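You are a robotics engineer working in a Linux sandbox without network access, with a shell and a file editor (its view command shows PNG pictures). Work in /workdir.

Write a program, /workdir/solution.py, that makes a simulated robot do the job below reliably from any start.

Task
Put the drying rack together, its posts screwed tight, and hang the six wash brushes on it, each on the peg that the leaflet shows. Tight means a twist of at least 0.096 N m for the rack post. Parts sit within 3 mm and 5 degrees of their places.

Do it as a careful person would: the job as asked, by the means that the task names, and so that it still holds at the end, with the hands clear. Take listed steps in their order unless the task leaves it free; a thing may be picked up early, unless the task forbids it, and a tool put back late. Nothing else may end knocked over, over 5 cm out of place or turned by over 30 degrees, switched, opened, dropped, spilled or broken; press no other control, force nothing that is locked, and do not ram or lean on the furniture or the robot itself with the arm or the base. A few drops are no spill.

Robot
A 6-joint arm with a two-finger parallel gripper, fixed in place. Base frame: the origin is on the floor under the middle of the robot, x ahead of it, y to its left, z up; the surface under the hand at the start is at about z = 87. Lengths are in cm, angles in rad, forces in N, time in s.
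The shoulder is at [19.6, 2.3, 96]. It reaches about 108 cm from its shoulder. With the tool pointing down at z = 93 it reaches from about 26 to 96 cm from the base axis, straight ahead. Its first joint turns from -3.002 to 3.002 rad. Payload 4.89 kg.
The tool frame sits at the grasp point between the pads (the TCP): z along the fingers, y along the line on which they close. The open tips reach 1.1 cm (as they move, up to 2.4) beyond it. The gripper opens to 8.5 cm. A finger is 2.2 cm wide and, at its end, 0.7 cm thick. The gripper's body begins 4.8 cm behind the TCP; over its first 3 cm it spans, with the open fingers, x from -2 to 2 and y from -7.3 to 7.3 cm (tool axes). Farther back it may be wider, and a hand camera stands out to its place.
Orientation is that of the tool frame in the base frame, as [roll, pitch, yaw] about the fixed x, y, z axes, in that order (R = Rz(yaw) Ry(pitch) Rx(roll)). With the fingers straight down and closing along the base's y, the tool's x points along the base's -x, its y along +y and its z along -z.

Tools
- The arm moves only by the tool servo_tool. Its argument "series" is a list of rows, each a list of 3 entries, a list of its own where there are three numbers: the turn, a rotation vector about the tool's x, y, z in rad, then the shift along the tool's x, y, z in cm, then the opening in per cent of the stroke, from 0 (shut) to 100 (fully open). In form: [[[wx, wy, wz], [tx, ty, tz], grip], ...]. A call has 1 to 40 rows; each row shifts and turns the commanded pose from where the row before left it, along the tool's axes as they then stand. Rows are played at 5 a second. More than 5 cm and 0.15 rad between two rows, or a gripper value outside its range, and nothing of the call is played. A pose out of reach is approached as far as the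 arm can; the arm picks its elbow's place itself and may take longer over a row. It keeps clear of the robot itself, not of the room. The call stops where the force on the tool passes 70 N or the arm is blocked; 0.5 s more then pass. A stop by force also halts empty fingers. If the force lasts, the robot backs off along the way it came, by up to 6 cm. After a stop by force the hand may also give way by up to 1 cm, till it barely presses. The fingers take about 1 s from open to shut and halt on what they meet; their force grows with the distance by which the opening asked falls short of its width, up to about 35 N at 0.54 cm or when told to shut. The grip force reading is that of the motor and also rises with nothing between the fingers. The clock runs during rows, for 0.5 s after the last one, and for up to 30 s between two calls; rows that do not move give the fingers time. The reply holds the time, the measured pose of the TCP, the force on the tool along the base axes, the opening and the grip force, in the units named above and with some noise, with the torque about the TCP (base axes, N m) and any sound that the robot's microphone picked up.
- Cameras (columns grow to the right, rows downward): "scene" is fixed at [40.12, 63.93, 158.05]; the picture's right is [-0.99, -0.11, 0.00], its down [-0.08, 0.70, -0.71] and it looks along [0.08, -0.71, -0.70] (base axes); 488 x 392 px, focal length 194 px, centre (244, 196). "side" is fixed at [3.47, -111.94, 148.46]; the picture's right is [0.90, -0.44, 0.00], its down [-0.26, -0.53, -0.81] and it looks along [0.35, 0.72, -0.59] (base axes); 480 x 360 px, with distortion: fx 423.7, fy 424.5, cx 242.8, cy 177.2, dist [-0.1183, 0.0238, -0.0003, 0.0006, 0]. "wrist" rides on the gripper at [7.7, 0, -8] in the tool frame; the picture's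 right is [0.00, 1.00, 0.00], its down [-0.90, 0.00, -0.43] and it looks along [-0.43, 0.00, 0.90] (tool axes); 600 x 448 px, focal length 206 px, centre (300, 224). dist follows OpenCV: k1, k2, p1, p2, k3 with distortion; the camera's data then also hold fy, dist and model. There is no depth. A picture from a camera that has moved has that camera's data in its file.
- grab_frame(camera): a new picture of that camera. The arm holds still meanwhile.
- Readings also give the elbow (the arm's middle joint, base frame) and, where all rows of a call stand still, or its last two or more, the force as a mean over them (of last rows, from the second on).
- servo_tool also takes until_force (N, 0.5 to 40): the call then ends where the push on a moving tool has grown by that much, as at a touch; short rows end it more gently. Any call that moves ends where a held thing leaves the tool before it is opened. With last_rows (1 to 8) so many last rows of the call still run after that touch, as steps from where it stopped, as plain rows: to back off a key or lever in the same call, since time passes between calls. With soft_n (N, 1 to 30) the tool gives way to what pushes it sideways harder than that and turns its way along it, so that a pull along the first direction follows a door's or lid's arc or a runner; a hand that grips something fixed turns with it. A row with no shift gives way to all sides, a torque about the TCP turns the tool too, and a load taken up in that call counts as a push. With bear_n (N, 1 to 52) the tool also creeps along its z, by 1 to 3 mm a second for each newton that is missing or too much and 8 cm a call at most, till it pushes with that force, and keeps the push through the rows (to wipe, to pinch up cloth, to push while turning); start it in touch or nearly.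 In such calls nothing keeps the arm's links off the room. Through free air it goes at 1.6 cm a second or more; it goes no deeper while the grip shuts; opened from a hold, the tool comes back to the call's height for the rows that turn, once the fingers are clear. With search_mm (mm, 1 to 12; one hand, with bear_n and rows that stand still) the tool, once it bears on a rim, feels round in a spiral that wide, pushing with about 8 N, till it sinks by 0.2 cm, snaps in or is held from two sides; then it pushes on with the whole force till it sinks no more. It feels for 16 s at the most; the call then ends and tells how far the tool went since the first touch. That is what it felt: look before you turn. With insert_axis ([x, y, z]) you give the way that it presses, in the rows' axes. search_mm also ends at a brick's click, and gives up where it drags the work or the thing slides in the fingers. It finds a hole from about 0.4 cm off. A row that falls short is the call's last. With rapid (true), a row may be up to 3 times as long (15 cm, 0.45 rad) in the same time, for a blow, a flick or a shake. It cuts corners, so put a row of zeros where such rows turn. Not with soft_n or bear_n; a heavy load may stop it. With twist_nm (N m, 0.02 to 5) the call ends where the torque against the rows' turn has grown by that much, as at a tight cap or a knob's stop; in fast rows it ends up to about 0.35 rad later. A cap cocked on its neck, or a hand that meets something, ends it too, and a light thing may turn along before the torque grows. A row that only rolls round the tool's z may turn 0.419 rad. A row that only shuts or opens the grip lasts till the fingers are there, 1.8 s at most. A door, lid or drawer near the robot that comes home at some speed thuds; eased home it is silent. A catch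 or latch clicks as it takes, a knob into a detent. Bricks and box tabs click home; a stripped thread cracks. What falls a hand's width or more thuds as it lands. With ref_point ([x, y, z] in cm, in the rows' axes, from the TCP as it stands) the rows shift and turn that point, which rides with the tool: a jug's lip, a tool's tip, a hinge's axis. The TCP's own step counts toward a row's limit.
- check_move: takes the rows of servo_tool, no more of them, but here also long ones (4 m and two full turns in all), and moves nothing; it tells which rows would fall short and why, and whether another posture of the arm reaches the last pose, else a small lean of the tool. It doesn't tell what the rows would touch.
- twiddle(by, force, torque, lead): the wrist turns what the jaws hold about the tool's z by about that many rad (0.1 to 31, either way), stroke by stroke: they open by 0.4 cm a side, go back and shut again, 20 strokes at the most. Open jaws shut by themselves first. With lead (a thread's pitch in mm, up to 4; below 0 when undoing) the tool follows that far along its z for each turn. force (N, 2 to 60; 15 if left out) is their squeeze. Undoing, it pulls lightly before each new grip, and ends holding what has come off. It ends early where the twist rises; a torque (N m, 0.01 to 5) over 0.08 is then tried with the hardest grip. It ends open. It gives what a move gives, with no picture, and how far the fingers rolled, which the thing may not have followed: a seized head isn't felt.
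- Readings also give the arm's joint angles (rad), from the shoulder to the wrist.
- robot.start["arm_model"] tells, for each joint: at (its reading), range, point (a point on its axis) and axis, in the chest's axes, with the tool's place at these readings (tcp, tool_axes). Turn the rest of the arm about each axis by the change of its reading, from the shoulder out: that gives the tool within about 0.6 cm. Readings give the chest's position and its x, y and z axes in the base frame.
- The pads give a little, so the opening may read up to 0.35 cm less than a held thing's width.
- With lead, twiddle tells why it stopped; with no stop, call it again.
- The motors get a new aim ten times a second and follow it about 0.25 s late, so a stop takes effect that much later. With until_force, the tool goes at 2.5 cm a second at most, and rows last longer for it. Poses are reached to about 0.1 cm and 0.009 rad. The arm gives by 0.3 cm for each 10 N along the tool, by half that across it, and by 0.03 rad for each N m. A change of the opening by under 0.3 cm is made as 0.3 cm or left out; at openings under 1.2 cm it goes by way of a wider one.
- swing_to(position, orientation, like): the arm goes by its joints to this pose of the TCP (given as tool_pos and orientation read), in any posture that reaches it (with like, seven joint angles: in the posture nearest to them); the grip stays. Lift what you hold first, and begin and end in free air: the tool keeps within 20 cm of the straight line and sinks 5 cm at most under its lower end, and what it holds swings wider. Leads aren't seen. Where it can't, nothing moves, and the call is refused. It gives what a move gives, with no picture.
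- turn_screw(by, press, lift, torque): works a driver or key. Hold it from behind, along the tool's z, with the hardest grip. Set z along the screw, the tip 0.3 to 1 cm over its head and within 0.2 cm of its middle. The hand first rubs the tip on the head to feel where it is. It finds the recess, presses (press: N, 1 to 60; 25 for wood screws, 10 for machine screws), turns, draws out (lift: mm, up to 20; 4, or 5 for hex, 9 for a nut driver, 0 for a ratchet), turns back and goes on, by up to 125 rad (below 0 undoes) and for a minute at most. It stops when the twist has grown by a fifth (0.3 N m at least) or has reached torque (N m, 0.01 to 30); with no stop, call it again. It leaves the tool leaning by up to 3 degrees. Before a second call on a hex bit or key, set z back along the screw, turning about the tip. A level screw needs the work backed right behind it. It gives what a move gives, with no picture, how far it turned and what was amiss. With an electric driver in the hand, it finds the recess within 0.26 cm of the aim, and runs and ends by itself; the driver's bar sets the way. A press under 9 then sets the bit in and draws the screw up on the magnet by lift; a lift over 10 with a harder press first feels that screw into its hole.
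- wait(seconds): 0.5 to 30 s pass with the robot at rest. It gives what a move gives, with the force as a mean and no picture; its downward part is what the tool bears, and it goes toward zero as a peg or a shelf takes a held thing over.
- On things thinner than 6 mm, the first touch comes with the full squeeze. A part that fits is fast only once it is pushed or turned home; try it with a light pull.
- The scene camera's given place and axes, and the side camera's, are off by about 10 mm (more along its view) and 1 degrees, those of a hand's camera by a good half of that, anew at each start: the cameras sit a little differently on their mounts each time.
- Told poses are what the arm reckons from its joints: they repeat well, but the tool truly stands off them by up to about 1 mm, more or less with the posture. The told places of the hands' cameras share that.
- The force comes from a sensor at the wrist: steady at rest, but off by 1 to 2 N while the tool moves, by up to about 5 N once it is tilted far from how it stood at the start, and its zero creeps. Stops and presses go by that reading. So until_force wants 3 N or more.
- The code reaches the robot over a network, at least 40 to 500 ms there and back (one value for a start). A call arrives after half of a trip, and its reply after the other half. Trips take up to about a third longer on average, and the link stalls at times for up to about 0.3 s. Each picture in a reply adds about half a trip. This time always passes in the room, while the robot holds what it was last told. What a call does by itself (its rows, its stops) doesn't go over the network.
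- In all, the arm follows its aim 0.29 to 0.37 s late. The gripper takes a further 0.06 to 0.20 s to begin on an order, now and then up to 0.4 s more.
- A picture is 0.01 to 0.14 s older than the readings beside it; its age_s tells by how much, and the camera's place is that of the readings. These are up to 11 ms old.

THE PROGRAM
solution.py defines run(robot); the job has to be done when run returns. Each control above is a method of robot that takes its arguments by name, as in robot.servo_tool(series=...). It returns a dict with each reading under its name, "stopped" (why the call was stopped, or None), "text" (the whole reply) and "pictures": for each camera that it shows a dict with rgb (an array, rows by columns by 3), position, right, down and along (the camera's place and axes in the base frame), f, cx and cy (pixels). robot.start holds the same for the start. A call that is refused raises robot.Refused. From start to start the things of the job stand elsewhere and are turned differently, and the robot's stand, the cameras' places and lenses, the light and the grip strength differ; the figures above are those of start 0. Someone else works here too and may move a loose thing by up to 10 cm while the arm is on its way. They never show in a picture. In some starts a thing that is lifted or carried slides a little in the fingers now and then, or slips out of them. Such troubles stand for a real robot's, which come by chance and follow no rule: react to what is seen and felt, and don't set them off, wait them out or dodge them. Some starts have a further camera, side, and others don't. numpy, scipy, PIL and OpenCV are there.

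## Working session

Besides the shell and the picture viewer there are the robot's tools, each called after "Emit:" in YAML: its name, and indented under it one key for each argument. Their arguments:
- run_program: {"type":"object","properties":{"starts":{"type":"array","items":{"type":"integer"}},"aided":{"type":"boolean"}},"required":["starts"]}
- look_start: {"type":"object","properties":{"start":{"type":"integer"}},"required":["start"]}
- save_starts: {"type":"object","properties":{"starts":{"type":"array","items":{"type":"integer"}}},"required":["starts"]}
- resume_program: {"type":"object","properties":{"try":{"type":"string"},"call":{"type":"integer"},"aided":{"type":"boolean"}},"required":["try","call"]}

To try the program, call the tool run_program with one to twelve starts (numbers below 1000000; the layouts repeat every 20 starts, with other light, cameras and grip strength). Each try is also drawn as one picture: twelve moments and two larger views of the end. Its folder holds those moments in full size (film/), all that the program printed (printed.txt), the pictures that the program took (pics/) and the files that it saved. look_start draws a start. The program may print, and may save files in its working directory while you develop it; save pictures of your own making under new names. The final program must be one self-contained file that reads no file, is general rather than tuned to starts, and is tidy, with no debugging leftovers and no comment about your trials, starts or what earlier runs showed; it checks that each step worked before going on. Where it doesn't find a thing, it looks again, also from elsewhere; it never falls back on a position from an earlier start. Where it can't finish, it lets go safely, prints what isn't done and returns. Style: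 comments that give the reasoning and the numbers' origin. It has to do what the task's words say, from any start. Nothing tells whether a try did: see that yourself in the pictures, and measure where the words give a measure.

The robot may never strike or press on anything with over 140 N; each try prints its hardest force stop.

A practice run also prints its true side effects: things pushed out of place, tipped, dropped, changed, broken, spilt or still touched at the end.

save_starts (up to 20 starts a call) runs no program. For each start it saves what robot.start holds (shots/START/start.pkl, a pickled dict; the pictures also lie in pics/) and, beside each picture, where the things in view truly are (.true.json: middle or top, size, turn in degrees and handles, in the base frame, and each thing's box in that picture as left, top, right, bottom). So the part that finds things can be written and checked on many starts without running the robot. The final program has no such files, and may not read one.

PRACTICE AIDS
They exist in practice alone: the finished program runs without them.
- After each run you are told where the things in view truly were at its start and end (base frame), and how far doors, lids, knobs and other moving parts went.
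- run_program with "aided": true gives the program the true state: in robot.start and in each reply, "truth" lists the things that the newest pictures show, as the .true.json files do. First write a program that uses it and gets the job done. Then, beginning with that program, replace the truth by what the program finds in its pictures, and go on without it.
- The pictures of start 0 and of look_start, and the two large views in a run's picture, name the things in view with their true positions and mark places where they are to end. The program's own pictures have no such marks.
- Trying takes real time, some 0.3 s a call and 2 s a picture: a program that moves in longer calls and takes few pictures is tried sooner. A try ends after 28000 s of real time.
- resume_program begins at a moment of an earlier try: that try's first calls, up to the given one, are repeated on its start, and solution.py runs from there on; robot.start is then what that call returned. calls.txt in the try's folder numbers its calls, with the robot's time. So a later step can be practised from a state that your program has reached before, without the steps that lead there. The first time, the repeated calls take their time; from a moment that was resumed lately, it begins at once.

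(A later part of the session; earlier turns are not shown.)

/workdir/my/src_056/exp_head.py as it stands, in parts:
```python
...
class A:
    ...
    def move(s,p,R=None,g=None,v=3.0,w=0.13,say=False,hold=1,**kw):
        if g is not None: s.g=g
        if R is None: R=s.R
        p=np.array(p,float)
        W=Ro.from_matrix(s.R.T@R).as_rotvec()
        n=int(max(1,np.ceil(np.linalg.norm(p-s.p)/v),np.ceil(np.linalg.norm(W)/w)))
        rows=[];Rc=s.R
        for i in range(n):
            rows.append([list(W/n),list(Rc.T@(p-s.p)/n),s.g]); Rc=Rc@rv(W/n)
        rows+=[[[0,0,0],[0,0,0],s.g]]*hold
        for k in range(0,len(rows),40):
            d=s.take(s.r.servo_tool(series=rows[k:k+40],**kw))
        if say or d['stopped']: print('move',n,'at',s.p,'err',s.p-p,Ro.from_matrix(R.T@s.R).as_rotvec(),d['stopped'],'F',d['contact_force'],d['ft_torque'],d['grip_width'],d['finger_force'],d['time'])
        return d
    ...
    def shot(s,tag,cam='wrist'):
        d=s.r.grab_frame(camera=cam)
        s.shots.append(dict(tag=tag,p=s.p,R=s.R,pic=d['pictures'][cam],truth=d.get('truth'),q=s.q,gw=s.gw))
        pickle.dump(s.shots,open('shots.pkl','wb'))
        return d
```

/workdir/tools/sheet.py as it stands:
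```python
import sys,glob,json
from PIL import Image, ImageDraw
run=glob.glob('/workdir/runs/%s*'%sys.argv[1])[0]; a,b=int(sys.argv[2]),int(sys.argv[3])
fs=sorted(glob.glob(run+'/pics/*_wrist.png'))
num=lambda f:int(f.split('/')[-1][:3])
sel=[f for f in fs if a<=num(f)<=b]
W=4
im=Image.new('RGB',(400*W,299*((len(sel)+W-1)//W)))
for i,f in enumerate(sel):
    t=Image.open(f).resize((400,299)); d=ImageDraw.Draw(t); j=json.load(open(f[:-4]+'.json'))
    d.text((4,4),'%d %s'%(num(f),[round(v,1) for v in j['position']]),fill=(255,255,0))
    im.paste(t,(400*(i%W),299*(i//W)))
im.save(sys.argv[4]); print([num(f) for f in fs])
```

Emit:
run_program:
  starts: [357,358,359,360,361,362,363,364]

```text
start 357: the program ran to its end; ended at 872 s after 280 calls; force stops 0; side effects: none; picture: runs/057_start357/film.png
truly, at the start (base frame, cm): drying rack base middle [27.0, -67.8, 88.6], turned -144.0 degrees; drip dish middle [27.0, -51.7, 87.8], turned -129.0 degrees; drip dish middle [14.3, -63.9, 87.8], turned -136.0 degrees; peg rail middle [15.1, -50.1, 87.8], turned -140.0 degrees; red wash brush middle [38.8, -36.7, 88.5], turned -133.0 degrees; yellow wash brush middle [47.3, -27.8, 88.5], turned -133.0 degrees; green wash brush middle [33.5, -43.0, 88.5], turned -133.0 degrees; blue wash brush middle [44.8, -31.0, 88.5], turned -133.0 degrees; white wash brush middle [36.6, -40.2, 88.5], turned -133.0 degrees; black wash brush middle [42.3, -34.3, 88.5], turned -133.0 degrees; rack post middle [47.9, -46.6, 97.6], turned -122.0 degrees; rack post middle [44.5, -52.0, 97.6], turned -122.0 degrees; lid middle [62.2, -53.7, 103.7], turned 135.0 degrees; brush rest middle [41.1, -36.0, 87.6], turned -133.0 degrees; glass storage jar middle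 [62.2, -53.7, 95.2], turned 135.0 degrees; post holder middle [46.2, -49.3, 88.1], turned -122.0 degrees
truly, at the end (base frame, cm): drying rack base middle [27.0, -67.8, 88.6], turned -144.0 degrees; drip dish middle [30.7, -63.1, 89.1], turned -144.0 degrees; drip dish middle [21.3, -69.9, 89.1], turned -144.0 degrees; peg rail middle [27.5, -68.6, 106.6], turned -144.0 degrees; red wash brush middle [34.4, -61.9, 99.7], turned -145.0 degrees; yellow wash brush middle [31.3, -64.1, 99.9], turned -142.0 degrees; green wash brush middle [28.4, -66.5, 100.1], turned -144.0 degrees; blue wash brush middle [25.3, -68.7, 100.3], turned -144.0 degrees; white wash brush middle [22.2, -70.9, 100.5], turned -144.0 degrees; black wash brush middle [19.0, -72.9, 100.7], turned -144.0 degrees; rack post middle [34.6, -65.5, 98.4], turned 12.0 degrees; rack post middle [22.3, -74.3, 98.4], turned 6.0 degrees; drying rack leaflet middle [43.7, -78.4, 100.3], turned -134.0 degrees; dropper middle [8.5, -76.4, 87.7], turned 155.0 degrees; post holder middle [46.2, -49.3, 88.1], turned -122.0 degrees; lid middle [62.2, -53.7, 103.7], turned 135.0 degrees
truly, parts that move: art cupboard drawer slides from 0 (shut) to 445 (open) mm: 0 at the start, 0 to 0 on the way, 0 at the end
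black brush: the black brush has to be taken another way
The rack is built, and the brushes hang on it.

start 358: the program ran to its end; ended at 722 s after 263 calls; force stops 0; side effects: none; picture: runs/057_start358/film.png
truly, at the start (base frame, cm): drying rack base middle [48.5, -58.5, 88.6], turned -87.0 degrees; drip dish middle [39.3, -50.5, 87.8], turned -91.0 degrees; drip dish middle [37.5, -63.7, 87.8], turned -90.0 degrees; peg rail middle [27.1, -54.9, 87.8], turned -76.0 degrees; red wash brush middle [35.4, -30.1, 88.5], turned -92.0 degrees; yellow wash brush middle [36.0, -17.8, 88.5], turned -92.0 degrees; green wash brush middle [35.5, -38.3, 88.5], turned -92.0 degrees; blue wash brush middle [36.2, -21.9, 88.5], turned -92.0 degrees; white wash brush middle [36.0, -34.2, 88.5], turned -92.0 degrees; black wash brush middle [36.5, -26.0, 88.5], turned -92.0 degrees; rack post middle [50.6, -28.2, 97.6], turned -106.0 degrees; rack post middle [48.9, -34.3, 97.6], turned -106.0 degrees; brush rest middle [36.6, -28.1, 87.6], turned -92.0 degrees
truly, at the end (base frame, cm): drying rack base middle [48.5, -58.3, 88.6], turned -86.0 degrees; drip dish middle [46.4, -52.6, 89.1], turned -86.0 degrees; drip dish middle [47.2, -64.3, 89.1], turned -86.0 degrees; peg rail middle [49.4, -58.3, 106.6], turned -86.0 degrees; red wash brush middle [47.3, -49.0, 99.6], turned -87.0 degrees; yellow wash brush middle [47.6, -52.7, 99.8], turned -86.0 degrees; green wash brush middle [47.9, -56.5, 100.0], turned -85.0 degrees; blue wash brush middle [48.1, -60.3, 100.2], turned -86.0 degrees; white wash brush middle [48.5, -64.1, 100.4], turned -86.0 degrees; black wash brush middle [48.6, -67.8, 100.6], turned -86.0 degrees; rack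 post middle [50.5, -50.6, 98.4], turned 79.0 degrees; rack post middle [51.5, -65.7, 98.4], turned 84.0 degrees; drying rack leaflet middle [65.8, -57.1, 100.3], turned -90.0 degrees; dropper middle [40.0, -78.0, 87.7], turned -160.0 degrees; post holder middle [49.7, -31.2, 88.1], turned -106.0 degrees; brush rest middle [36.6, -28.1, 87.6], turned -92.0 degrees
truly, parts that move: art cupboard drawer slides from 0 (shut) to 445 (open) mm: 0 at the start, 0 to 0 on the way, 0 at the end
The rack is built, and the brushes hang on it.

start 359: the program ran to its end; ended at 1049 s after 375 calls; force stops 0; side effects: none; picture: runs/057_start359/film.png
truly, at the start (base frame, cm): drying rack base middle [50.1, -58.6, 88.6], turned 91.0 degrees; drip dish middle [37.7, -54.5, 87.8], turned -62.0 degrees; drip dish middle [36.0, -68.5, 87.8], turned -63.0 degrees; peg rail middle [26.5, -64.5, 87.8], turned -92.0 degrees; red wash brush middle [33.2, -36.7, 88.5], turned -84.0 degrees; yellow wash brush middle [32.1, -24.5, 88.5], turned -84.0 degrees; green wash brush middle [34.6, -44.8, 88.5], turned -84.0 degrees; blue wash brush middle [32.9, -28.5, 88.5], turned -84.0 degrees; white wash brush middle [34.5, -40.7, 88.5], turned -84.0 degrees; black wash brush middle [33.8, -32.6, 88.5], turned -84.0 degrees; rack post middle [48.3, -29.7, 97.6], turned -99.0 degrees; rack post middle [47.4, -36.1, 97.6], turned -99.0 degrees
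truly, at the end (base frame, cm): drying rack base middle [49.7, -58.6, 88.6], turned -90.0 degrees; drip dish middle [48.0, -52.9, 89.1], turned -90.0 degrees; drip dish middle [48.1, -64.5, 89.1], turned -89.0 degrees; peg rail middle [50.6, -58.6, 106.6], turned -90.0 degrees; red wash brush middle [49.2, -49.1, 99.6], turned -90.0 degrees; yellow wash brush middle [49.4, -52.9, 99.8], turned -90.0 degrees; green wash brush middle [49.4, -56.7, 100.0], turned -90.0 degrees; blue wash brush middle [49.4, -60.5, 100.2], turned -90.0 degrees; white wash brush middle [49.5, -64.4, 100.4], turned -90.0 degrees; black wash brush middle [49.2, -68.0, 100.6], turned -90.0 degrees; rack post middle [52.1, -51.0, 98.4], turned 88.0 degrees; rack post middle [52.2, -66.2, 98.4], turned 89.0 degrees; drying rack leaflet middle [67.3, -61.5, 100.3], turned -90.0 degrees; lid middle [62.0, -29.0, 103.7], turned -180.0 degrees; brush rest middle [34.2, -34.6, 87.6], turned -84.0 degrees; post holder middle [47.8, -32.8, 88.1], turned -98.0 degrees
truly, parts that move: art cupboard drawer slides from 0 (shut) to 445 (open) mm: 0 at the start, 0 to 0 on the way, 0 at the end
turn the base: there is no room to lay the base down
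turn the base: there is no room to lay the base down
turn the base: there is no room to lay the base down
turn the base: there is no room to lay the base down
turn the base: there is no room to lay the base down
turn the base: there is no room to lay the base down
turn the base: there is no room to lay the base down
turn the base: there is no room to lay the base down
turn the base: there is no room to lay the base down
turn the base: there is no room to lay the base down
left post: it slipped out of the fingers
yellow brush: it slipped out of the fingers
The rack is built, and the brushes hang on it.

start 360: the program ran to its end; ended at 750 s after 256 calls; force stops 0; side effects: none; picture: runs/057_start360/film.png
truly, at the start (base frame, cm): drying rack base middle [46.4, -61.9, 88.6], turned -89.0 degrees; drip dish middle [36.7, -56.6, 87.8], turned -89.0 degrees; drip dish middle [36.4, -69.5, 87.8], turned -88.0 degrees; peg rail middle [27.7, -60.9, 87.8], turned -86.0 degrees; red wash brush middle [30.3, -35.8, 88.5], turned -87.0 degrees; yellow wash brush middle [29.9, -23.5, 88.5], turned -87.0 degrees; green wash brush middle [31.0, -44.0, 88.5], turned -87.0 degrees; blue wash brush middle [30.5, -27.6, 88.5], turned -87.0 degrees; white wash brush middle [31.3, -39.9, 88.5], turned -87.0 degrees; black wash brush middle [31.1, -31.7, 88.5], turned -87.0 degrees; rack post middle [47.8, -29.8, 97.6], turned -86.0 degrees; rack post middle [48.2, -36.2, 97.6], turned -86.0 degrees; brush rest middle [31.4, -33.7, 87.6], turned -87.0 degrees
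truly, at the end (base frame, cm): drying rack base middle [46.4, -61.9, 88.6], turned -89.0 degrees; drip dish middle [44.6, -56.1, 89.1], turned -89.0 degrees; drip dish middle [44.8, -67.8, 89.1], turned -89.0 degrees; peg rail middle [47.3, -61.9, 106.6], turned -89.0 degrees; red wash brush middle [45.8, -52.4, 99.6], turned -89.0 degrees; yellow wash brush middle [45.9, -56.2, 99.8], turned -89.0 degrees; green wash brush middle [46.0, -59.9, 100.1], turned -89.0 degrees; blue wash brush middle [46.0, -63.8, 100.2], turned -89.0 degrees; white wash brush middle [46.0, -67.7, 100.5], turned -89.0 degrees; black wash brush middle [46.1, -71.5, 100.6], turned -89.0 degrees; rack post middle [48.8, -54.2, 98.4], turned 98.0 degrees; rack post middle [49.0, -69.4, 98.4], turned 96.0 degrees; drying rack leaflet middle [64.0, -57.6, 100.3], turned -90.0 degrees; dropper middle [40.0, -83.0, 87.7], turned -160.0 degrees; brush rest middle [31.4, -33.7, 87.6], turned -87.0 degrees; post holder middle [48.0, -33.0, 88.1], turned -86.0 degrees
truly, parts that move: art cupboard drawer slides from 0 (shut) to 445 (open) mm: 0 at the start, 0 to 0 on the way, 0 at the end
The rack is built, and the brushes hang on it.

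start 361: the program ran to its end; ended at 743 s after 266 calls; force stops 0; side effects: none; picture: runs/057_start361/film.png
truly, at the start (base frame, cm): drying rack base middle [43.5, -54.7, 88.6], turned -89.0 degrees; drip dish middle [32.7, -51.1, 87.8], turned -77.0 degrees; drip dish middle [30.1, -66.0, 87.8], turned -98.0 degrees; peg rail middle [20.8, -55.7, 87.8], turned -94.0 degrees; red wash brush middle [26.5, -31.8, 88.5], turned -94.0 degrees; yellow wash brush middle [27.6, -19.6, 88.5], turned -94.0 degrees; green wash brush middle [26.3, -40.0, 88.5], turned -94.0 degrees; blue wash brush middle [27.7, -23.7, 88.5], turned -94.0 degrees; white wash brush middle [27.0, -36.0, 88.5], turned -94.0 degrees; black wash brush middle [27.8, -27.8, 88.5], turned -94.0 degrees; rack post middle [40.7, -25.4, 97.6], turned -73.0 degrees; rack post middle [42.6, -31.5, 97.6], turned -73.0 degrees; brush rest middle [27.8, -29.9, 87.6], turned -94.0 degrees; post holder middle [41.7, -28.4, 88.1], turned -73.0 degrees; dropper middle [35.0, -78.0, 87.7], turned -160.0 degrees; drying rack leaflet middle [60.9, -59.0, 100.3], turned -87.0 degrees
truly, at the end (base frame, cm): drying rack base middle [43.6, -54.6, 88.6], turned -88.0 degrees; drip dish middle [41.8, -48.9, 89.1], turned -88.0 degrees; drip dish middle [42.1, -60.5, 89.1], turned -88.0 degrees; peg rail middle [44.5, -54.6, 106.6], turned -88.0 degrees; red wash brush middle [43.0, -45.2, 99.6], turned -88.0 degrees; yellow wash brush middle [43.1, -49.0, 99.8], turned -88.0 degrees; green wash brush middle [43.3, -52.8, 100.0], turned -89.0 degrees; blue wash brush middle [43.3, -56.6, 100.2], turned -89.0 degrees; white wash brush middle [43.6, -60.3, 100.4], turned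 -88.0 degrees; black wash brush middle [43.4, -64.1, 100.6], turned -88.0 degrees; rack post middle [45.9, -47.0, 98.4], turned 109.0 degrees; rack post middle [46.3, -62.2, 98.4], turned 115.0 degrees; drying rack leaflet middle [60.9, -59.0, 100.3], turned -87.0 degrees; brush rest middle [27.8, -29.9, 87.6], turned -94.0 degrees; post holder middle [41.7, -28.4, 88.1], turned -73.0 degrees; lid middle [57.0, -24.0, 103.7], turned -180.0 degrees
truly, parts that move: art cupboard drawer slides from 0 (shut) to 445 (open) mm: 0 at the start, 0 to 0 on the way, 0 at the end
The rack is built, and the brushes hang on it.

start 362: the program ran to its end; ended at 864 s after 295 calls; force stops 0; side effects: none; picture: runs/057_start362/film.png
truly, at the start (base frame, cm): drying rack base middle [54.7, -66.8, 88.6], turned -96.0 degrees; drip dish middle [43.3, -60.8, 87.8], turned -103.0 degrees; drip dish middle [44.8, -73.7, 87.8], turned -92.0 degrees; peg rail middle [32.8, -66.8, 87.8], turned -89.0 degrees; red wash brush middle [36.2, -38.0, 88.5], turned -102.0 degrees; yellow wash brush middle [39.0, -26.0, 88.5], turned -102.0 degrees; green wash brush middle [35.0, -46.2, 88.5], turned -102.0 degrees; blue wash brush middle [38.5, -30.1, 88.5], turned -102.0 degrees; white wash brush middle [36.2, -42.2, 88.5], turned -102.0 degrees; black wash brush middle [38.1, -34.2, 88.5], turned -102.0 degrees; rack post middle [55.0, -39.7, 97.6], turned -117.0 degrees; rack post middle [52.2, -45.4, 97.6], turned -117.0 degrees; lid middle [67.0, -34.0, 103.7], turned -180.0 degrees; glass storage jar middle [67.0, -34.0, 95.2], turned -180.0 degrees
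truly, at the end (base frame, cm): drying rack base middle [47.3, -63.0, 88.6], turned -96.0 degrees; drip dish middle [46.1, -57.1, 89.1], turned -96.0 degrees; drip dish middle [45.0, -68.5, 89.1], turned -96.0 degrees; peg rail middle [48.1, -63.1, 106.6], turned -96.0 degrees; red wash brush middle [47.9, -53.5, 99.7], turned -96.0 degrees; yellow wash brush middle [47.2, -57.2, 99.9], turned -96.0 degrees; green wash brush middle [47.0, -61.0, 100.1], turned -95.0 degrees; blue wash brush middle [46.5, -64.8, 100.3], turned -97.0 degrees; white wash brush middle [46.3, -68.6, 100.5], turned -96.0 degrees; black wash brush middle [45.7, -72.4, 100.7], turned -96.0 degrees; rack post middle [50.5, -55.6, 98.4], turned 65.0 degrees; rack post middle [49.0, -70.8, 98.4], turned 60.0 degrees; post holder middle [53.6, -42.5, 88.1], turned -117.0 degrees; brush rest middle [37.8, -36.3, 87.6], turned -102.0 degrees; drying rack leaflet middle [72.3, -66.5, 100.3], turned -90.0 degrees; lid middle [67.0, -34.0, 103.7], turned -180.0 degrees
truly, parts that move: art cupboard drawer slides from 0 (shut) to 445 (open) mm: 0 at the start, 0 to 0 on the way, 0 at the end
The rack is built, and the brushes hang on it.

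start 363: the program ran to its end; ended at 896 s after 294 calls; force stops 0; side effects: none; picture: runs/057_start363/film.png
truly, at the start (base frame, cm): drying rack base middle [47.2, -70.2, 88.6], turned -99.0 degrees; drip dish middle [35.9, -57.8, 87.8], turned -96.0 degrees; drip dish middle [35.7, -74.0, 87.8], turned -83.0 degrees; peg rail middle [27.8, -73.6, 87.8], turned -89.0 degrees; red wash brush middle [32.6, -40.4, 88.5], turned -89.0 degrees; yellow wash brush middle [32.7, -28.1, 88.5], turned -89.0 degrees; green wash brush middle [33.1, -48.6, 88.5], turned -89.0 degrees; blue wash brush middle [33.1, -32.2, 88.5], turned -89.0 degrees; white wash brush middle [33.5, -44.5, 88.5], turned -89.0 degrees; black wash brush middle [33.6, -36.3, 88.5], turned -89.0 degrees; rack post middle [45.3, -34.3, 97.6], turned -86.0 degrees; rack post middle [45.7, -40.7, 97.6], turned -86.0 degrees; brush rest middle [33.8, -38.3, 87.6], turned -89.0 degrees; post holder middle [45.5, -37.5, 88.1], turned -86.0 degrees
truly, at the end (base frame, cm): drying rack base middle [43.6, -65.4, 88.6], turned -99.0 degrees; drip dish middle [42.9, -59.4, 89.1], turned -99.0 degrees; drip dish middle [41.0, -70.8, 89.1], turned -100.0 degrees; peg rail middle [44.5, -65.5, 106.6], turned -99.0 degrees; red wash brush middle [44.9, -56.0, 99.6], turned -99.0 degrees; yellow wash brush middle [44.2, -59.7, 99.8], turned -100.0 degrees; green wash brush middle [43.7, -63.5, 100.0], turned -100.0 degrees; blue wash brush middle [43.0, -67.1, 100.2], turned -99.0 degrees; white wash brush middle [42.4, -70.9, 100.4], turned -99.0 degrees; black wash brush middle [41.6, -74.7, 100.6], turned -99.0 degrees; rack post middle [47.3, -58.3, 98.4], turned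 86.0 degrees; rack post middle [44.8, -73.3, 98.4], turned 91.0 degrees; drying rack leaflet middle [66.0, -66.9, 100.3], turned -91.0 degrees; brush rest middle [33.8, -38.3, 87.6], turned -89.0 degrees; post holder middle [45.5, -37.5, 88.1], turned -86.0 degrees; dropper middle [40.0, -88.0, 87.7], turned -160.0 degrees
truly, parts that move: art cupboard drawer slides from 0 (shut) to 445 (open) mm: 0 at the start, 0 to 0 on the way, 0 at the end
draw the base near: the base is not where it was
draw the base near: the base is not where it was
The rack is built, and the brushes hang on it.

start 364: the program ran to its end; ended at 745 s after 281 calls; force stops 0; side effects: none; picture: runs/057_start364/film.png
truly, at the start (base frame, cm): drying rack base middle [47.4, -58.2, 88.6], turned -85.0 degrees; drip dish middle [37.1, -51.6, 87.8], turned -91.0 degrees; drip dish middle [36.5, -64.7, 87.8], turned -98.0 degrees; peg rail middle [26.8, -62.0, 87.8], turned -97.0 degrees; red wash brush middle [33.2, -29.7, 88.5], turned -80.0 degrees; yellow wash brush middle [31.3, -17.6, 88.5], turned -80.0 degrees; green wash brush middle [34.9, -37.7, 88.5], turned -80.0 degrees; blue wash brush middle [32.4, -21.5, 88.5], turned -80.0 degrees; white wash brush middle [34.6, -33.6, 88.5], turned -80.0 degrees; black wash brush middle [33.5, -25.5, 88.5], turned -80.0 degrees; rack post middle [50.1, -23.7, 97.6], turned -106.0 degrees; rack post middle [48.4, -29.9, 97.6], turned -106.0 degrees; lid middle [62.0, -24.0, 103.7], turned -180.0 degrees; glass storage jar middle [62.0, -24.0, 95.2], turned -180.0 degrees; post holder middle [49.3, -26.8, 88.1], turned -106.0 degrees; brush rest middle [34.0, -27.5, 87.6], turned -80.0 degrees
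truly, at the end (base frame, cm): drying rack base middle [47.5, -58.2, 88.6], turned -85.0 degrees; drip dish middle [45.3, -52.5, 89.1], turned -85.0 degrees; drip dish middle [46.3, -64.1, 89.1], turned -85.0 degrees; peg rail middle [48.3, -58.1, 106.6], turned -85.0 degrees; red wash brush middle [46.2, -48.7, 99.6], turned -85.0 degrees; yellow wash brush middle [46.5, -52.5, 99.8], turned -85.0 degrees; green wash brush middle [47.0, -56.2, 100.0], turned -84.0 degrees; blue wash brush middle [47.2, -60.1, 100.2], turned -85.0 degrees; white wash brush middle [47.7, -63.9, 100.4], turned -85.0 degrees; black wash brush middle [47.7, -67.7, 100.6], turned -85.0 degrees; rack post middle [49.3, -50.4, 98.4], turned 84.0 degrees; rack post middle [50.6, -65.5, 98.4], turned 86.0 degrees; drying rack leaflet middle [66.4, -57.1, 100.3], turned -92.0 degrees; dropper middle [40.0, -78.0, 87.7], turned -160.0 degrees; brush rest middle [34.0, -27.5, 87.6], turned -80.0 degrees; lid middle [62.0, -24.0, 103.7], turned -180.0 degrees
truly, parts that move: art cupboard drawer slides from 0 (shut) to 445 (open) mm: 0 at the start, 0 to 0 on the way, 0 at the end
green brush: it slipped out of the fingers
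The rack is built, and the brushes hang on it.
```

```bash
cd /workdir && sed -n 1,80p runs/057_start359/calls.txt | tr '\n' ';' | sed 's/servo_tool/sv/g; s/grab_frame/G/g'; echo; python3 tools/sheet.py 057_start359 20 64 my/s359.png; python3 tools/sheet.py 057_start363 55 100 my/s363.png
```

```text
1 1.8 s sv;2 5.8 s sv;3 5.9 s G;4 10.5 s sv;5 10.6 s G;6 14.6 s sv;7 14.7 s G;8 18.7 s sv;9 18.8 s G;10 25.4 s sv;11 25.4 s G;12 32.5 s sv;13 32.6 s G;14 37.5 s sv;15 37.6 s G;16 43.0 s sv;17 43.1 s G;18 47.8 s sv;19 47.9 s G;20 52.5 s sv;21 52.5 s G;22 56.8 s sv;23 58.4 s sv;24 61.6 s sv;25 63.0 s sv;26 65.9 s sv;27 66.0 s G;28 69.0 s sv;29 69.1 s G;30 72.0 s sv;31 72.1 s G;32 103.9 s sv;33 107.0 s sv;34 107.1 s G;35 108.5 s sv;36 110.9 s sv;37 112.7 s sv;38 114.2 s sv;39 114.3 s G;40 118.1 s sv;41 118.2 s G;42 123.1 s sv;43 123.2 s G;44 125.6 s sv;45 125.7 s G;46 130.5 s sv;47 130.6 s G;48 142.0 s sv;49 142.1 s G;50 154.0 s sv;51 154.1 s G;52 166.2 s sv;53 166.3 s G;54 178.3 s sv;55 178.4 s G;56 190.1 s sv;57 190.2 s G;58 201.9 s sv;59 202.0 s G;60 214.4 s sv;61 214.5 s G;62 226.9 s sv;63 227.0 s G;64 239.5 s sv;65 239.6 s G;66 245.2 s sv;67 246.8 s sv;68 248.8 s sv;69 254.2 s sv;70 254.3 s G;71 257.1 s sv;72 257.1 s G;73 259.9 s sv;74 260.0 s G;75 264.0 s sv;76 264.1 s G;77 268.4 s sv;78 268.6 s G;79 272.5 s sv;80 272.6 s G;
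[0, 4, 6, 9, 11, 14, 17, 20, 23, 25, 28, 36, 38, 41, 45, 51, 54, 56, 59, 61, 64, 67, 70, 73, 76, 79, 82, 85, 88, 94, 96, 98, 100, 103, 105, 108, 113, 115, 117, 120, 122, 124, 131, 134, 139, 141, 144, 149, 151, 157, 159, 161, 166, 170, 175, 177, 179, 194, 196, 205, 207, 209, 211, 213, 215, 218, 220, 222, 224, 226, 228, 234, 236, 238, 240, 252, 255, 260, 263, 265, 267, 275, 279, 284, 286, 288, 296, 298, 306, 308, 310, 312, 315, 320, 322, 324, 330, 332, 337, 339, 342, 349, 351, 356, 358, 360, 367, 370, 375, 377, 379, 385, 387, 392, 394, 396, 404, 406, 408, 410, 412, 414, 416, 418, 420]
[0, 2, 5, 7, 10, 13, 16, 19, 22, 25, 27, 36, 39, 41, 45, 51, 54, 56, 70, 72, 79, 81, 83, 94, 98, 101, 103, 105, 108, 111, 113, 115, 118, 120, 123, 132, 136, 141, 144, 146, 160, 162, 168, 170, 172, 188, 191, 196, 199, 202, 208, 211, 216, 219, 221, 228, 230, 236, 238, 240, 247, 249, 255, 257, 259, 265, 267, 273, 275, 277, 283, 285, 291, 293, 295, 301, 303, 308, 311, 313, 321, 323, 325, 327, 329, 331, 333, 335, 337]
```

```bash
cd /workdir && cat src/f_bench.py
```

```text
# ---------------------------------------------------------------------------------------------
# The bench: what is known to be where, how to get about, and how to look for things.
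# ---------------------------------------------------------------------------------------------
# A doubt of a pose is four numbers: sideways and up in cm, tilt and turn in rad. One view tells
# little about depth, so a thing whose height is known is fitted in its plane only.
IN_PLANE = (0.4, 0.0, 0.0, 0.04)
TABLE = 87.0  # the height that the task gives; a touch finds it exactly


def raised(T, height):
    return shift(z=height) @ T


class Thing:
    def __init__(self, part):
        self.part = part
        self.T = None  # where it was last seen
        self.lost = True  # it isn't known to be there now
        self.seat = None  # its pose in the base's axes, once it is seen in its place
        self.tight = False  # of a post: the twist was felt
        self.tried = []  # the grips that it has been taken by
        self.missed = []  # the places on it where the fingers have failed since it was last held

    @property
    def middle(self):
        return apply(self.T, self.part.middle)


class Bench:
    def __init__(self, robot):
        self.robot, self.arm = robot, Arm(robot)
        self.lens = None
        self.base, self.rail, self.holder = Thing(BASE), Thing(RAIL), Thing(HOLDER)
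        self.dishes, self.posts = [Thing(DISH), Thing(DISH)], [Thing(POST), Thing(POST)]
        self.brushes = [Thing(part) for part in BRUSHES]
        self.things = [self.base, *self.posts, self.holder, *self.dishes, self.rail, *self.brushes]
        self.flat = [*self.dishes, self.rail, *self.brushes]  # these are long in x, and can land on edge
        self.held = self.grip = self.hold = None  # the thing in the hand, and the tool in its axes
        # The desk's axes are those of the base as first found, with y toward the leaflet. Until
        # then the whole table counts as filled to the leaflet's height, 26.5 cm.
        self.desk = shift(z=TABLE)
        self.fixtures = [block((-200, -200, -50), (200, 200, 27.5), self.desk)]
        self.rest_bars = {}

    @property
    def table(self):
        return self.desk[2, 3]

    def on_table(self, T):
        return level(*T[:2, 3], self.table, heading(T))

    def inward(self, place):
        """The heading from a place to the arm's foot: the camera's easiest side."""
        return bearing(self.arm.chain.foot[:2] - place[:2])

    def outward(self, place, angle):
        """The turn that leans the fingers at a place away from the foot, and so brings the wrist nearer."""
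        return spin(apply(spin(Z, self.inward(place)), Y), angle)

    def from_front(self, place):
        """The side, counted from the inward one, that is the desk's front."""
        return wrap(heading(self.desk) - np.pi / 2 - self.inward(place))

    # Getting about.

    def blocks(self, *without):
        return [one for thing in self.things if thing.T is not None and thing not in without
                for one in thing.part.blocks(thing.T)]

    def room(self, *without, width=None, loaded=True):
        """The room without some things; leaving out the base leaves out what sits on it."""
        if self.base in without:
            without += tuple(thing for thing in self.things if thing.seat is not None)
        load = frame_points(self.held.part.blocks(inv(self.hold))) if self.held and loaded else None
        blocks = self.fixtures + sum(self.rest_bars.values(), []) + self.blocks(self.held, *without)
        return Room(self.arm, blocks, load, width)

    def way_to(self, goal):
        foot = self.arm.chain.foot
        middle = bearing(goal[:3, 3] + self.arm.aim[:3, 3] - 2 * foot)
        # Stations: before the base and its left end, at an easy reach, and before either end of the way.
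        stations = [*apply(self.desk, [(0, -12, 0), (-12, -8, 0)])[:, :2],
                    foot[:2] + 50 * np.array([np.cos(middle), np.sin(middle)]),
                    *(T[:2, 3] - 12 * self.desk[:2, 1] for T in (self.arm.aim, goal))]
        return self.room().path(self.arm.aim, goal, self.table + np.array([6, 8, 11, 15, 20, 25, 31]), stations)

    def travel(self, goal, **pace):
        way = self.way_to(goal)
        if way is None:
            raise Trouble("no clear way leads to %s" % np.round(goal[:3, 3]))
        self.arm.go(*way, **pace)

    # Looking.

    def snap(self):
        picture = self.robot.grab_frame(camera="wrist")["pictures"]["wrist"]
        if self.lens is None:
            self.lens = Lens(inv(self.arm.T) @ told_camera(picture))
        # The picture's axes are given more finely than the tool's angles.
        hand = pose(self.arm.T[:3, 3], (told_camera(picture) @ inv(self.lens.told))[:3, :3])
        if self.held:
            self.held.T = hand @ inv(self.hold)
        return View(picture, hand, self.arm.width, self.lens)

    def view_from(self, goal):
        """A view from this pose, or from as near to it as an empty hand gets. None if no way leads there."""
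        way = self.way_to(goal)
        if way is None:
            return None
        try:
            self.arm.go(*way)
        except Trouble:
            if self.held:
                raise
        return self.snap()

    def look(self, target, distance, sides, tilt=0.0, most=1):
        """Views of a place from the first `most` of these sides that the arm can get to. The
        sides count from the inward one; where the arm is too short, the hand leans outward."""
        views, inward = [], self.inward(target)
        for side in sides:
            room = self.room()
            turns = (self.outward(target, away) @ hand_turn(inward + side, tilt) for away in (0.0, 0.2, 0.4, 0.6))
            poses = (gaze(self.lens.mount, target, turn, distance) for turn in turns)
            taken = (self.view_from(T) for T in poses if room.gap(T, raised(T, -2)) > 2.0)
            views += itertools.islice(filter(None, taken), 1)
            if len(views) == most:
                break
        return views

    def measure(self, thing, T, views, doubt, pivot=None):
        """Fit a thing near T. The doubt holds about its middle, or, as six numbers, in the axes
        of a given pivot. The posts and the rail, once seated, count as part of the base."""
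        part = thing.part
        if pivot is None:
            pivot, doubt = pose(part.middle, T[:3, :3].T), np.array(doubt)[[0, 0, 1, 2, 2, 3]]
        places = {other: other.T for other in self.things if not other.lost or other is self.base}
        places.update({other: T @ other.seat for other in self.things if thing is self.base and other.seat is not None})
        places[thing] = T
        joined = [other for other in (*self.posts, self.rail) if thing is self.base and other.seat is not None]
        pairs = []
        for piece in [thing] + joined:
            edges = Edges(moved(inv(T @ pivot) @ places[piece], piece.part.edges.table))
            screens = sum((other.part.blocks(place) for other, place in places.items() if other is not piece), [])
            pairs += [(edges, view.behind(screens)) for view in views]
        found = fit(pairs, T @ pivot, doubt)
        found.T = found.T @ inv(pivot)
        paint = apply(found.T, part.paint)
        agree = [one for _, view in pairs[:len(views)]
                 for one in part.likeness(tone(view.colours(paint)) - view.wood)[view.shows(paint)]]
        found.likeness = np.sum(agree) / max(len(agree), 4)
        return found

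    def follow(self, thing, views, guesses, pivot=None):
        """Fit a thing from pairs of a pose and a doubt, the likeliest first. A later one counts only if it
        fits clearly better: the fits of a thing that stood still differ by up to 0.07, or a few points."""
        best = None
        for T, doubt in guesses:
            found = self.measure(thing, T, views, doubt, pivot)
            if best is None or (found.score > best.score + 0.08 and found.hits > best.hits + 6):
                best = found
        return best

    def settle(self, thing, T):
        """Note where a thing is. What sits on the base goes with it, and a brush that lies at
        the rest's height tells where the rest's bars are."""
        thing.T, thing.lost = T, False
        for other in self.things:
            if thing is self.base and other.seat is not None:
                other.T = T @ other.seat
        if thing in self.brushes and lean(T) < 0.03 and abs(T[2, 3] - self.table - ON_REST) < 0.15:
            self.rest_bars.setdefault(thing, [block(low, high, T) for low, high in REST_BARS])

    def plausible(self, thing, T):
        """On the desk, not one of the leaflet's drawings, and not in the place of its twin."""
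        middle = apply(T, thing.part.middle)
        x, y, _ = apply(inv(self.desk), middle)
        twins = [other for other in self.things if other.part is thing.part and other is not thing and not other.lost]
        return (-55 < x < 35 and -35 < y < (5.5 if abs(x) < 18 else 28)
                and all(norm((twin.middle - middle)[:2]) > 1.7 for twin in twins))

    def spot(self, thing, views, centre, half, rests, doubt=IN_PLANE):
        """The fits that a search of these views leads to, best first. A rest of None is upright."""
        fits = []
        for rest in rests:
            if rest is None:
                places = search_standing(0.99, self.table + 4, self.table + 16, views, centre, half)
                guesses = [shift(x, y, self.table + HOLDER_TOP) for x, y in places]
            else:
                guesses = search_lying(thing.part, raised(rest, self.table), views, centre, half)
            guesses = [T for T in guesses if self.plausible(thing, T)][:6]
            fits += [self.measure(thing, T, views, doubt) for T in guesses]
        return sorted((found for found in fits if self.plausible(thing, found.T)), key=lambda found: -found.merit)

    # Finding the desk, and the camera's true place.

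    def sight_base(self, view, centre, half):
        """The base as one view shows it, while the camera's place is still in doubt."""
        guesses = search_lying(BASE, shift(z=self.table), [view], centre, half)[:4]
        fits = []
        for T in guesses + [self.base.T] * (not self.base.lost):
            T = self.measure(self.base, T, [view], (1.2, 2.0, 0.015, 0.03)).T
            fits.append(self.measure(self.base, T, [view], (0.1, 0.1, 0.1, 0.01, 0.01, 0.01), np.eye(4)))
        return max([found for found in fits if found.count > 200], key=lambda found: found.merit, default=Fit(None))

    def sweep(self, direction):
        """A view outward from 50 cm off the foot, high over whatever stands on the table."""
        place = self.arm.chain.foot * (1, 1, 0) + (50 * np.cos(direction), 50 * np.sin(direction), self.table + 31)
        return self.view_from(pose(place) @ hand_turn(direction + np.pi, -0.35))

    def find_desk(self):
        foot = self.arm.chain.foot
        swing = PAST_MAST - self.arm.reply["joint angles"][0]
        if swing > 0:  # with its elbow caught behind the mast, the arm can't rise
            self.arm.go(pose(foot) @ spin(Z, swing) @ pose(-foot) @ self.arm.T)
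        first = bearing(self.arm.T[:3, 3] - foot)
        self.base.lost = True
        for swing in (0.0, 0.5, -0.5, 1.0, -1.0, 1.5, -1.5, 2.0, -2.0):
            view = self.sweep(first + swing)
            if view is None:
                continue
            eye, along = view.camera[:3, 3], view.camera[:3, 2]
            found = self.sight_base(view, eye + along * (self.table - eye[2]) / along[2], 45)
            if found.merit > 0.45:
                view = self.sweep(bearing(found.T[:3, 3] - foot)) or view
                found = self.sight_base(view, found.T[:3, 3], 20)
            if found.merit > 0.55:
                break
        else:
            raise Trouble("the rack's base is nowhere to be seen")
        # Bare table shows in front of the base, and the leaflet behind it.
        T = self.on_table(found.T)
        patch = box(np.linspace(-12, 12, 25), np.linspace(-20, -7, 14), (0,))

        def woodiness(desk):
            places = apply(desk, patch)
            hue = (tone(view.colours(places)) - view.wood)[view.shows(places), 1:]
            return np.sum(norm(hue, axis=1) < 0.07) / max(len(hue), 20)

        self.set_desk(max((T, T @ spin(Z, np.pi)), key=woodiness))
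        self.settle(self.base, T)
        self.calibrate_camera()

    def set_desk(self, desk):
        """Box in the table, the wall and the leaflet, which leans back at 53 degrees from just
        behind the base. Until the survey, all to the left of the base counts as high as a post."""
        self.desk = desk
        self.fixtures = [block((-200, -32, -50), (200, 40, 0), desk), block((-200, 28, 0), (200, 60, 100), desk),
                         block((-27, 0, -20), (27, 36, 0), desk @ shift(y=6) @ spin(X, np.radians(53))),
                         block((-55, -14, 0), (-16, 30, 20.5), desk)]

    def calibrate_camera(self):
        """Sight the base from several sides, tilts and distances; from afar first, as the
        camera's error may put the base 3 cm from where it seems to be."""
        base, views = self.base, []
        for distance, tilt, sides, most in ((32, 0.0, (0, 1.6, -1.6, 0.9, -0.9), 3), (28, 0.45, (0.3, -0.8, 1.2), 1),
                                            (18, 0.0, (-1.2, 1.2, 0, 2.0, -2.0), 2), (18, 0.45, (0.8, -0.5, 0), 1),
                                            (20, -0.25, (0, 0.8, -0.8), 1)):
            new = self.look(base.middle - 3 * self.desk[:3, 1], distance, sides, tilt, most)
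            sightings = [(view, self.sight_base(view, base.middle, 16)) for view in new]
            sightings = self.sight_again(views, 0.4) + [pair for pair in sightings if pair[1].merit > 0.55]
            views = [view for view, _ in sightings]
            if len(sightings) >= 2:
                last = sightings[-1][1].T
                self.settle(base, calibrate(self.lens, level(*last[:2, 3], base.T[2, 3], heading(last)), sightings)[0])
                self.desk = raised(self.desk, base.T[2, 3] - self.table)
        self.lens.doubt_px = 4
        sightings = self.sight_again(views, 0.2)
        T, agreeing = calibrate(self.lens, base.T, sightings) if len(sightings) >= 5 else (None, 0)
        if agreeing < 5:
            self.lens, self.desk = Lens(self.lens.told), raised(self.desk, TABLE - self.table)
            raise Trouble("only %d views of the base agree" % agreeing)
        self.settle(base, T)
        self.set_desk(T if T[:3, 1] @ self.desk[:3, 1] > 0 else T @ spin(Z, np.pi))
        # The views leave the height in doubt by 0.2 cm, and with it the camera's own; a touch doesn't.
        self.settle(base, calibrate(self.lens, raised(T, self.touch_base()), sightings, 0.01)[0])
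        self.set_desk(base.T if base.T[:3, 1] @ self.desk[:3, 1] > 0 else base.T @ spin(Z, np.pi))

    def sight_again(self, views, doubt):
        fits = [fit([(BASE.edges, view)], self.base.T, np.repeat([doubt, doubt / 40], 3)) for view in views]
        return [(view, found) for view, found in zip(views, fits) if found.merit > 0.55]

    def touch_base(self):
        """How much higher than it looks a light touch finds the base's top, between the studs."""
        tips = tip_reach(self.arm.fingers(1.4))
        place = apply(self.base.T, (0, STUDS[0][1], BASE_TOP + tips))
        room, poses = self.room(), (pose(place) @ hand_turn(self.inward(place) + side) for side in ROUND)
        at = next((T for T in poses if room.gap(raised(T, 1.5), raised(T, 4)) > 1.0), None)
        if at is None:
            return 0.0
        self.travel(raised(at, 1.5))
        touched = self.arm.feel(raised(at, -0.8), 4.0, stride=0.15)
        higher = self.arm.T[2, 3] - at[2, 3]
        self.arm.go(raised(at, 4))
        if not touched or higher > 0.7:
            raise Trouble("the base's top is not felt where it is seen")
        return higher

    # Finding the things.

    def overview(self, side=0.0):
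        """Views of the desk's middle and of its left, from 40 cm and from the front."""
        views = []
        for place, swing in (((-2, -10, 0), 0.0), ((-26, -8, 0), 0.0), ((-18, -6, 0), -1.0)):
            target = apply(self.desk, place)
            front = self.from_front(target) + swing + side
            views += self.look(target, 40, (front, front + 0.5, front - 0.5, 0.0))
        return views

    def review(self, views, centre, half):
        """Check the loose things that these views show, and search them for those that are missing."""
        loose = [thing for thing in self.things if thing.seat is None and thing not in (self.base, self.held)]
        for thing in loose:
            if not thing.lost:
                found = self.measure(thing, thing.T, views, IN_PLANE)
                thing.lost = found.count > 100 and not found.good
        for thing in loose:
            if thing.lost:
                rest = None if thing in self.posts else shift(z=ON_REST) if thing in self.brushes else np.eye(4)
                fits = self.spot(thing, views, centre, half, [rest])
                if fits and fits[0].merit > 0.52:
                    self.settle(thing, fits[0].T)

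    def survey(self):
        self.review(self.overview(), apply(self.desk, (-12, -8, 0)), 36)
        for post in self.posts:
            if post.lost:
                self.find(post)
        # Behind the posts, 6 cm or more from them, stands a jar that is 18 cm high.
        behind = max(apply(inv(self.desk), post.middle)[1] for post in self.posts) + 5.0
        self.fixtures[-1] = block((-55, behind, 0), (-22, 30, 18.2), self.desk)
        for twins in (self.dishes, self.posts):
            twins.sort(key=lambda thing: np.inf if thing.lost else thing.middle @ self.desk[:3, 0])

    def find(self, thing):
        """Look for a thing that may not be where it was: first round there, then all over the desk."""
        part = thing.part
        rests = [raised(rest, z) for rest in part.rests for z in (0.0, 1.3)] + [None] * (part is POST)
        for attempt in range(4):
            if attempt % 2 == 0 and thing.T is not None:
                centre, half = np.r_[thing.middle[:2], self.table], 22
                views = self.look(centre, 34, np.array([0.8, -0.8, 0, 0.4, -0.4]) + 0.3 * attempt, -0.1, 2)
            else:
                centre, half = apply(self.desk, (-10, -5, 0)), 42
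                views = self.overview(0.35 * (attempt - 1))
            if not views:
                continue
            fits = []
            if thing.T is not None:
                fits = [self.follow(thing, views, [(thing.T, (far, far, 0.1 * far, 0.1 * far)) for far in (0.5, 1.2)])]
            if not fits or fits[0].merit < 0.58:
                fits += self.spot(thing, views, centre, half, rests, (0.6, 0.8, 0.1, 0.05))
            guesses = [found.T for found in sorted(fits, key=lambda found: -found.merit) if found.merit > 0.2]
            for _ in range(2):
                if not guesses:
                    break
                thing.T = guesses[0]
                near = [norm(apply(T, part.middle) - thing.middle) < 6 for T in guesses]
                tilt = -0.25 if thing.middle[2] < self.table + 5 else -0.5
                close = self.look(thing.middle, 22, (0.8, -0.8, 0, 1.6, -1.6), tilt, 2) or views
                found = self.tumbled(thing, list(itertools.compress(guesses, near))[:3], views, close)
                if found.merit > 0.5:
                    self.settle(thing, self.levelled(thing, found, close).T)
                    return self.review(views, centre, half)
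                guesses = [T for T, tried in zip(guesses, near) if not tried]
        raise Missing("the %s is nowhere to be seen" % part.name)

    def tumbled(self, thing, guesses, views, close):
        """Fit a thing that may have fallen on or against something: as guessed, and unless that
        fits well, also rolled and pitched."""
        best, middle = Fit(None), pose(thing.part.middle)
        for pitch, roll in itertools.product((0, 0.3, -0.3), (0, 0.5, -0.5, 1.0, -1.0)):
            for T in guesses:
                start = T @ middle @ spin(Y, pitch) @ spin(X, roll) @ inv(middle)
                found = self.measure(thing, start, views + close, (0.5, 0.8, 0.2, 0.05))
                found = self.measure(thing, found.T, close, (0.2, 0.2, 0.05, 0.02))
                if found.merit > best.merit + 0.03:
                    best = found
            if best.merit > 0.62 or thing not in self.flat:
                break
        return best

    def levelled(self, thing, found, views):
        """The same fit with the thing lying flat or standing upright, unless that fits worse."""
        if thing is self.base and found.T[2, 3] < self.table + 0.35:  # on a dish it would be 0.65 higher
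            return Fit(self.on_table(found.T))
        middle = pose(apply(found.T, thing.part.middle))
        for rest in [np.eye(4), *thing.part.rests]:
            up = found.T[:3, :3] @ rest[2, :3]
            if up[2] > 0.97:
                T = middle @ spin(unit(np.cross(up, Z)), np.arccos(min(up[2], 1))) @ inv(middle) @ found.T
                flat = self.measure(thing, T, views, (0.15, 0.15, 0.0, 0.02))
                if flat.merit > found.merit - 0.03:
                    return flat
        return found
```

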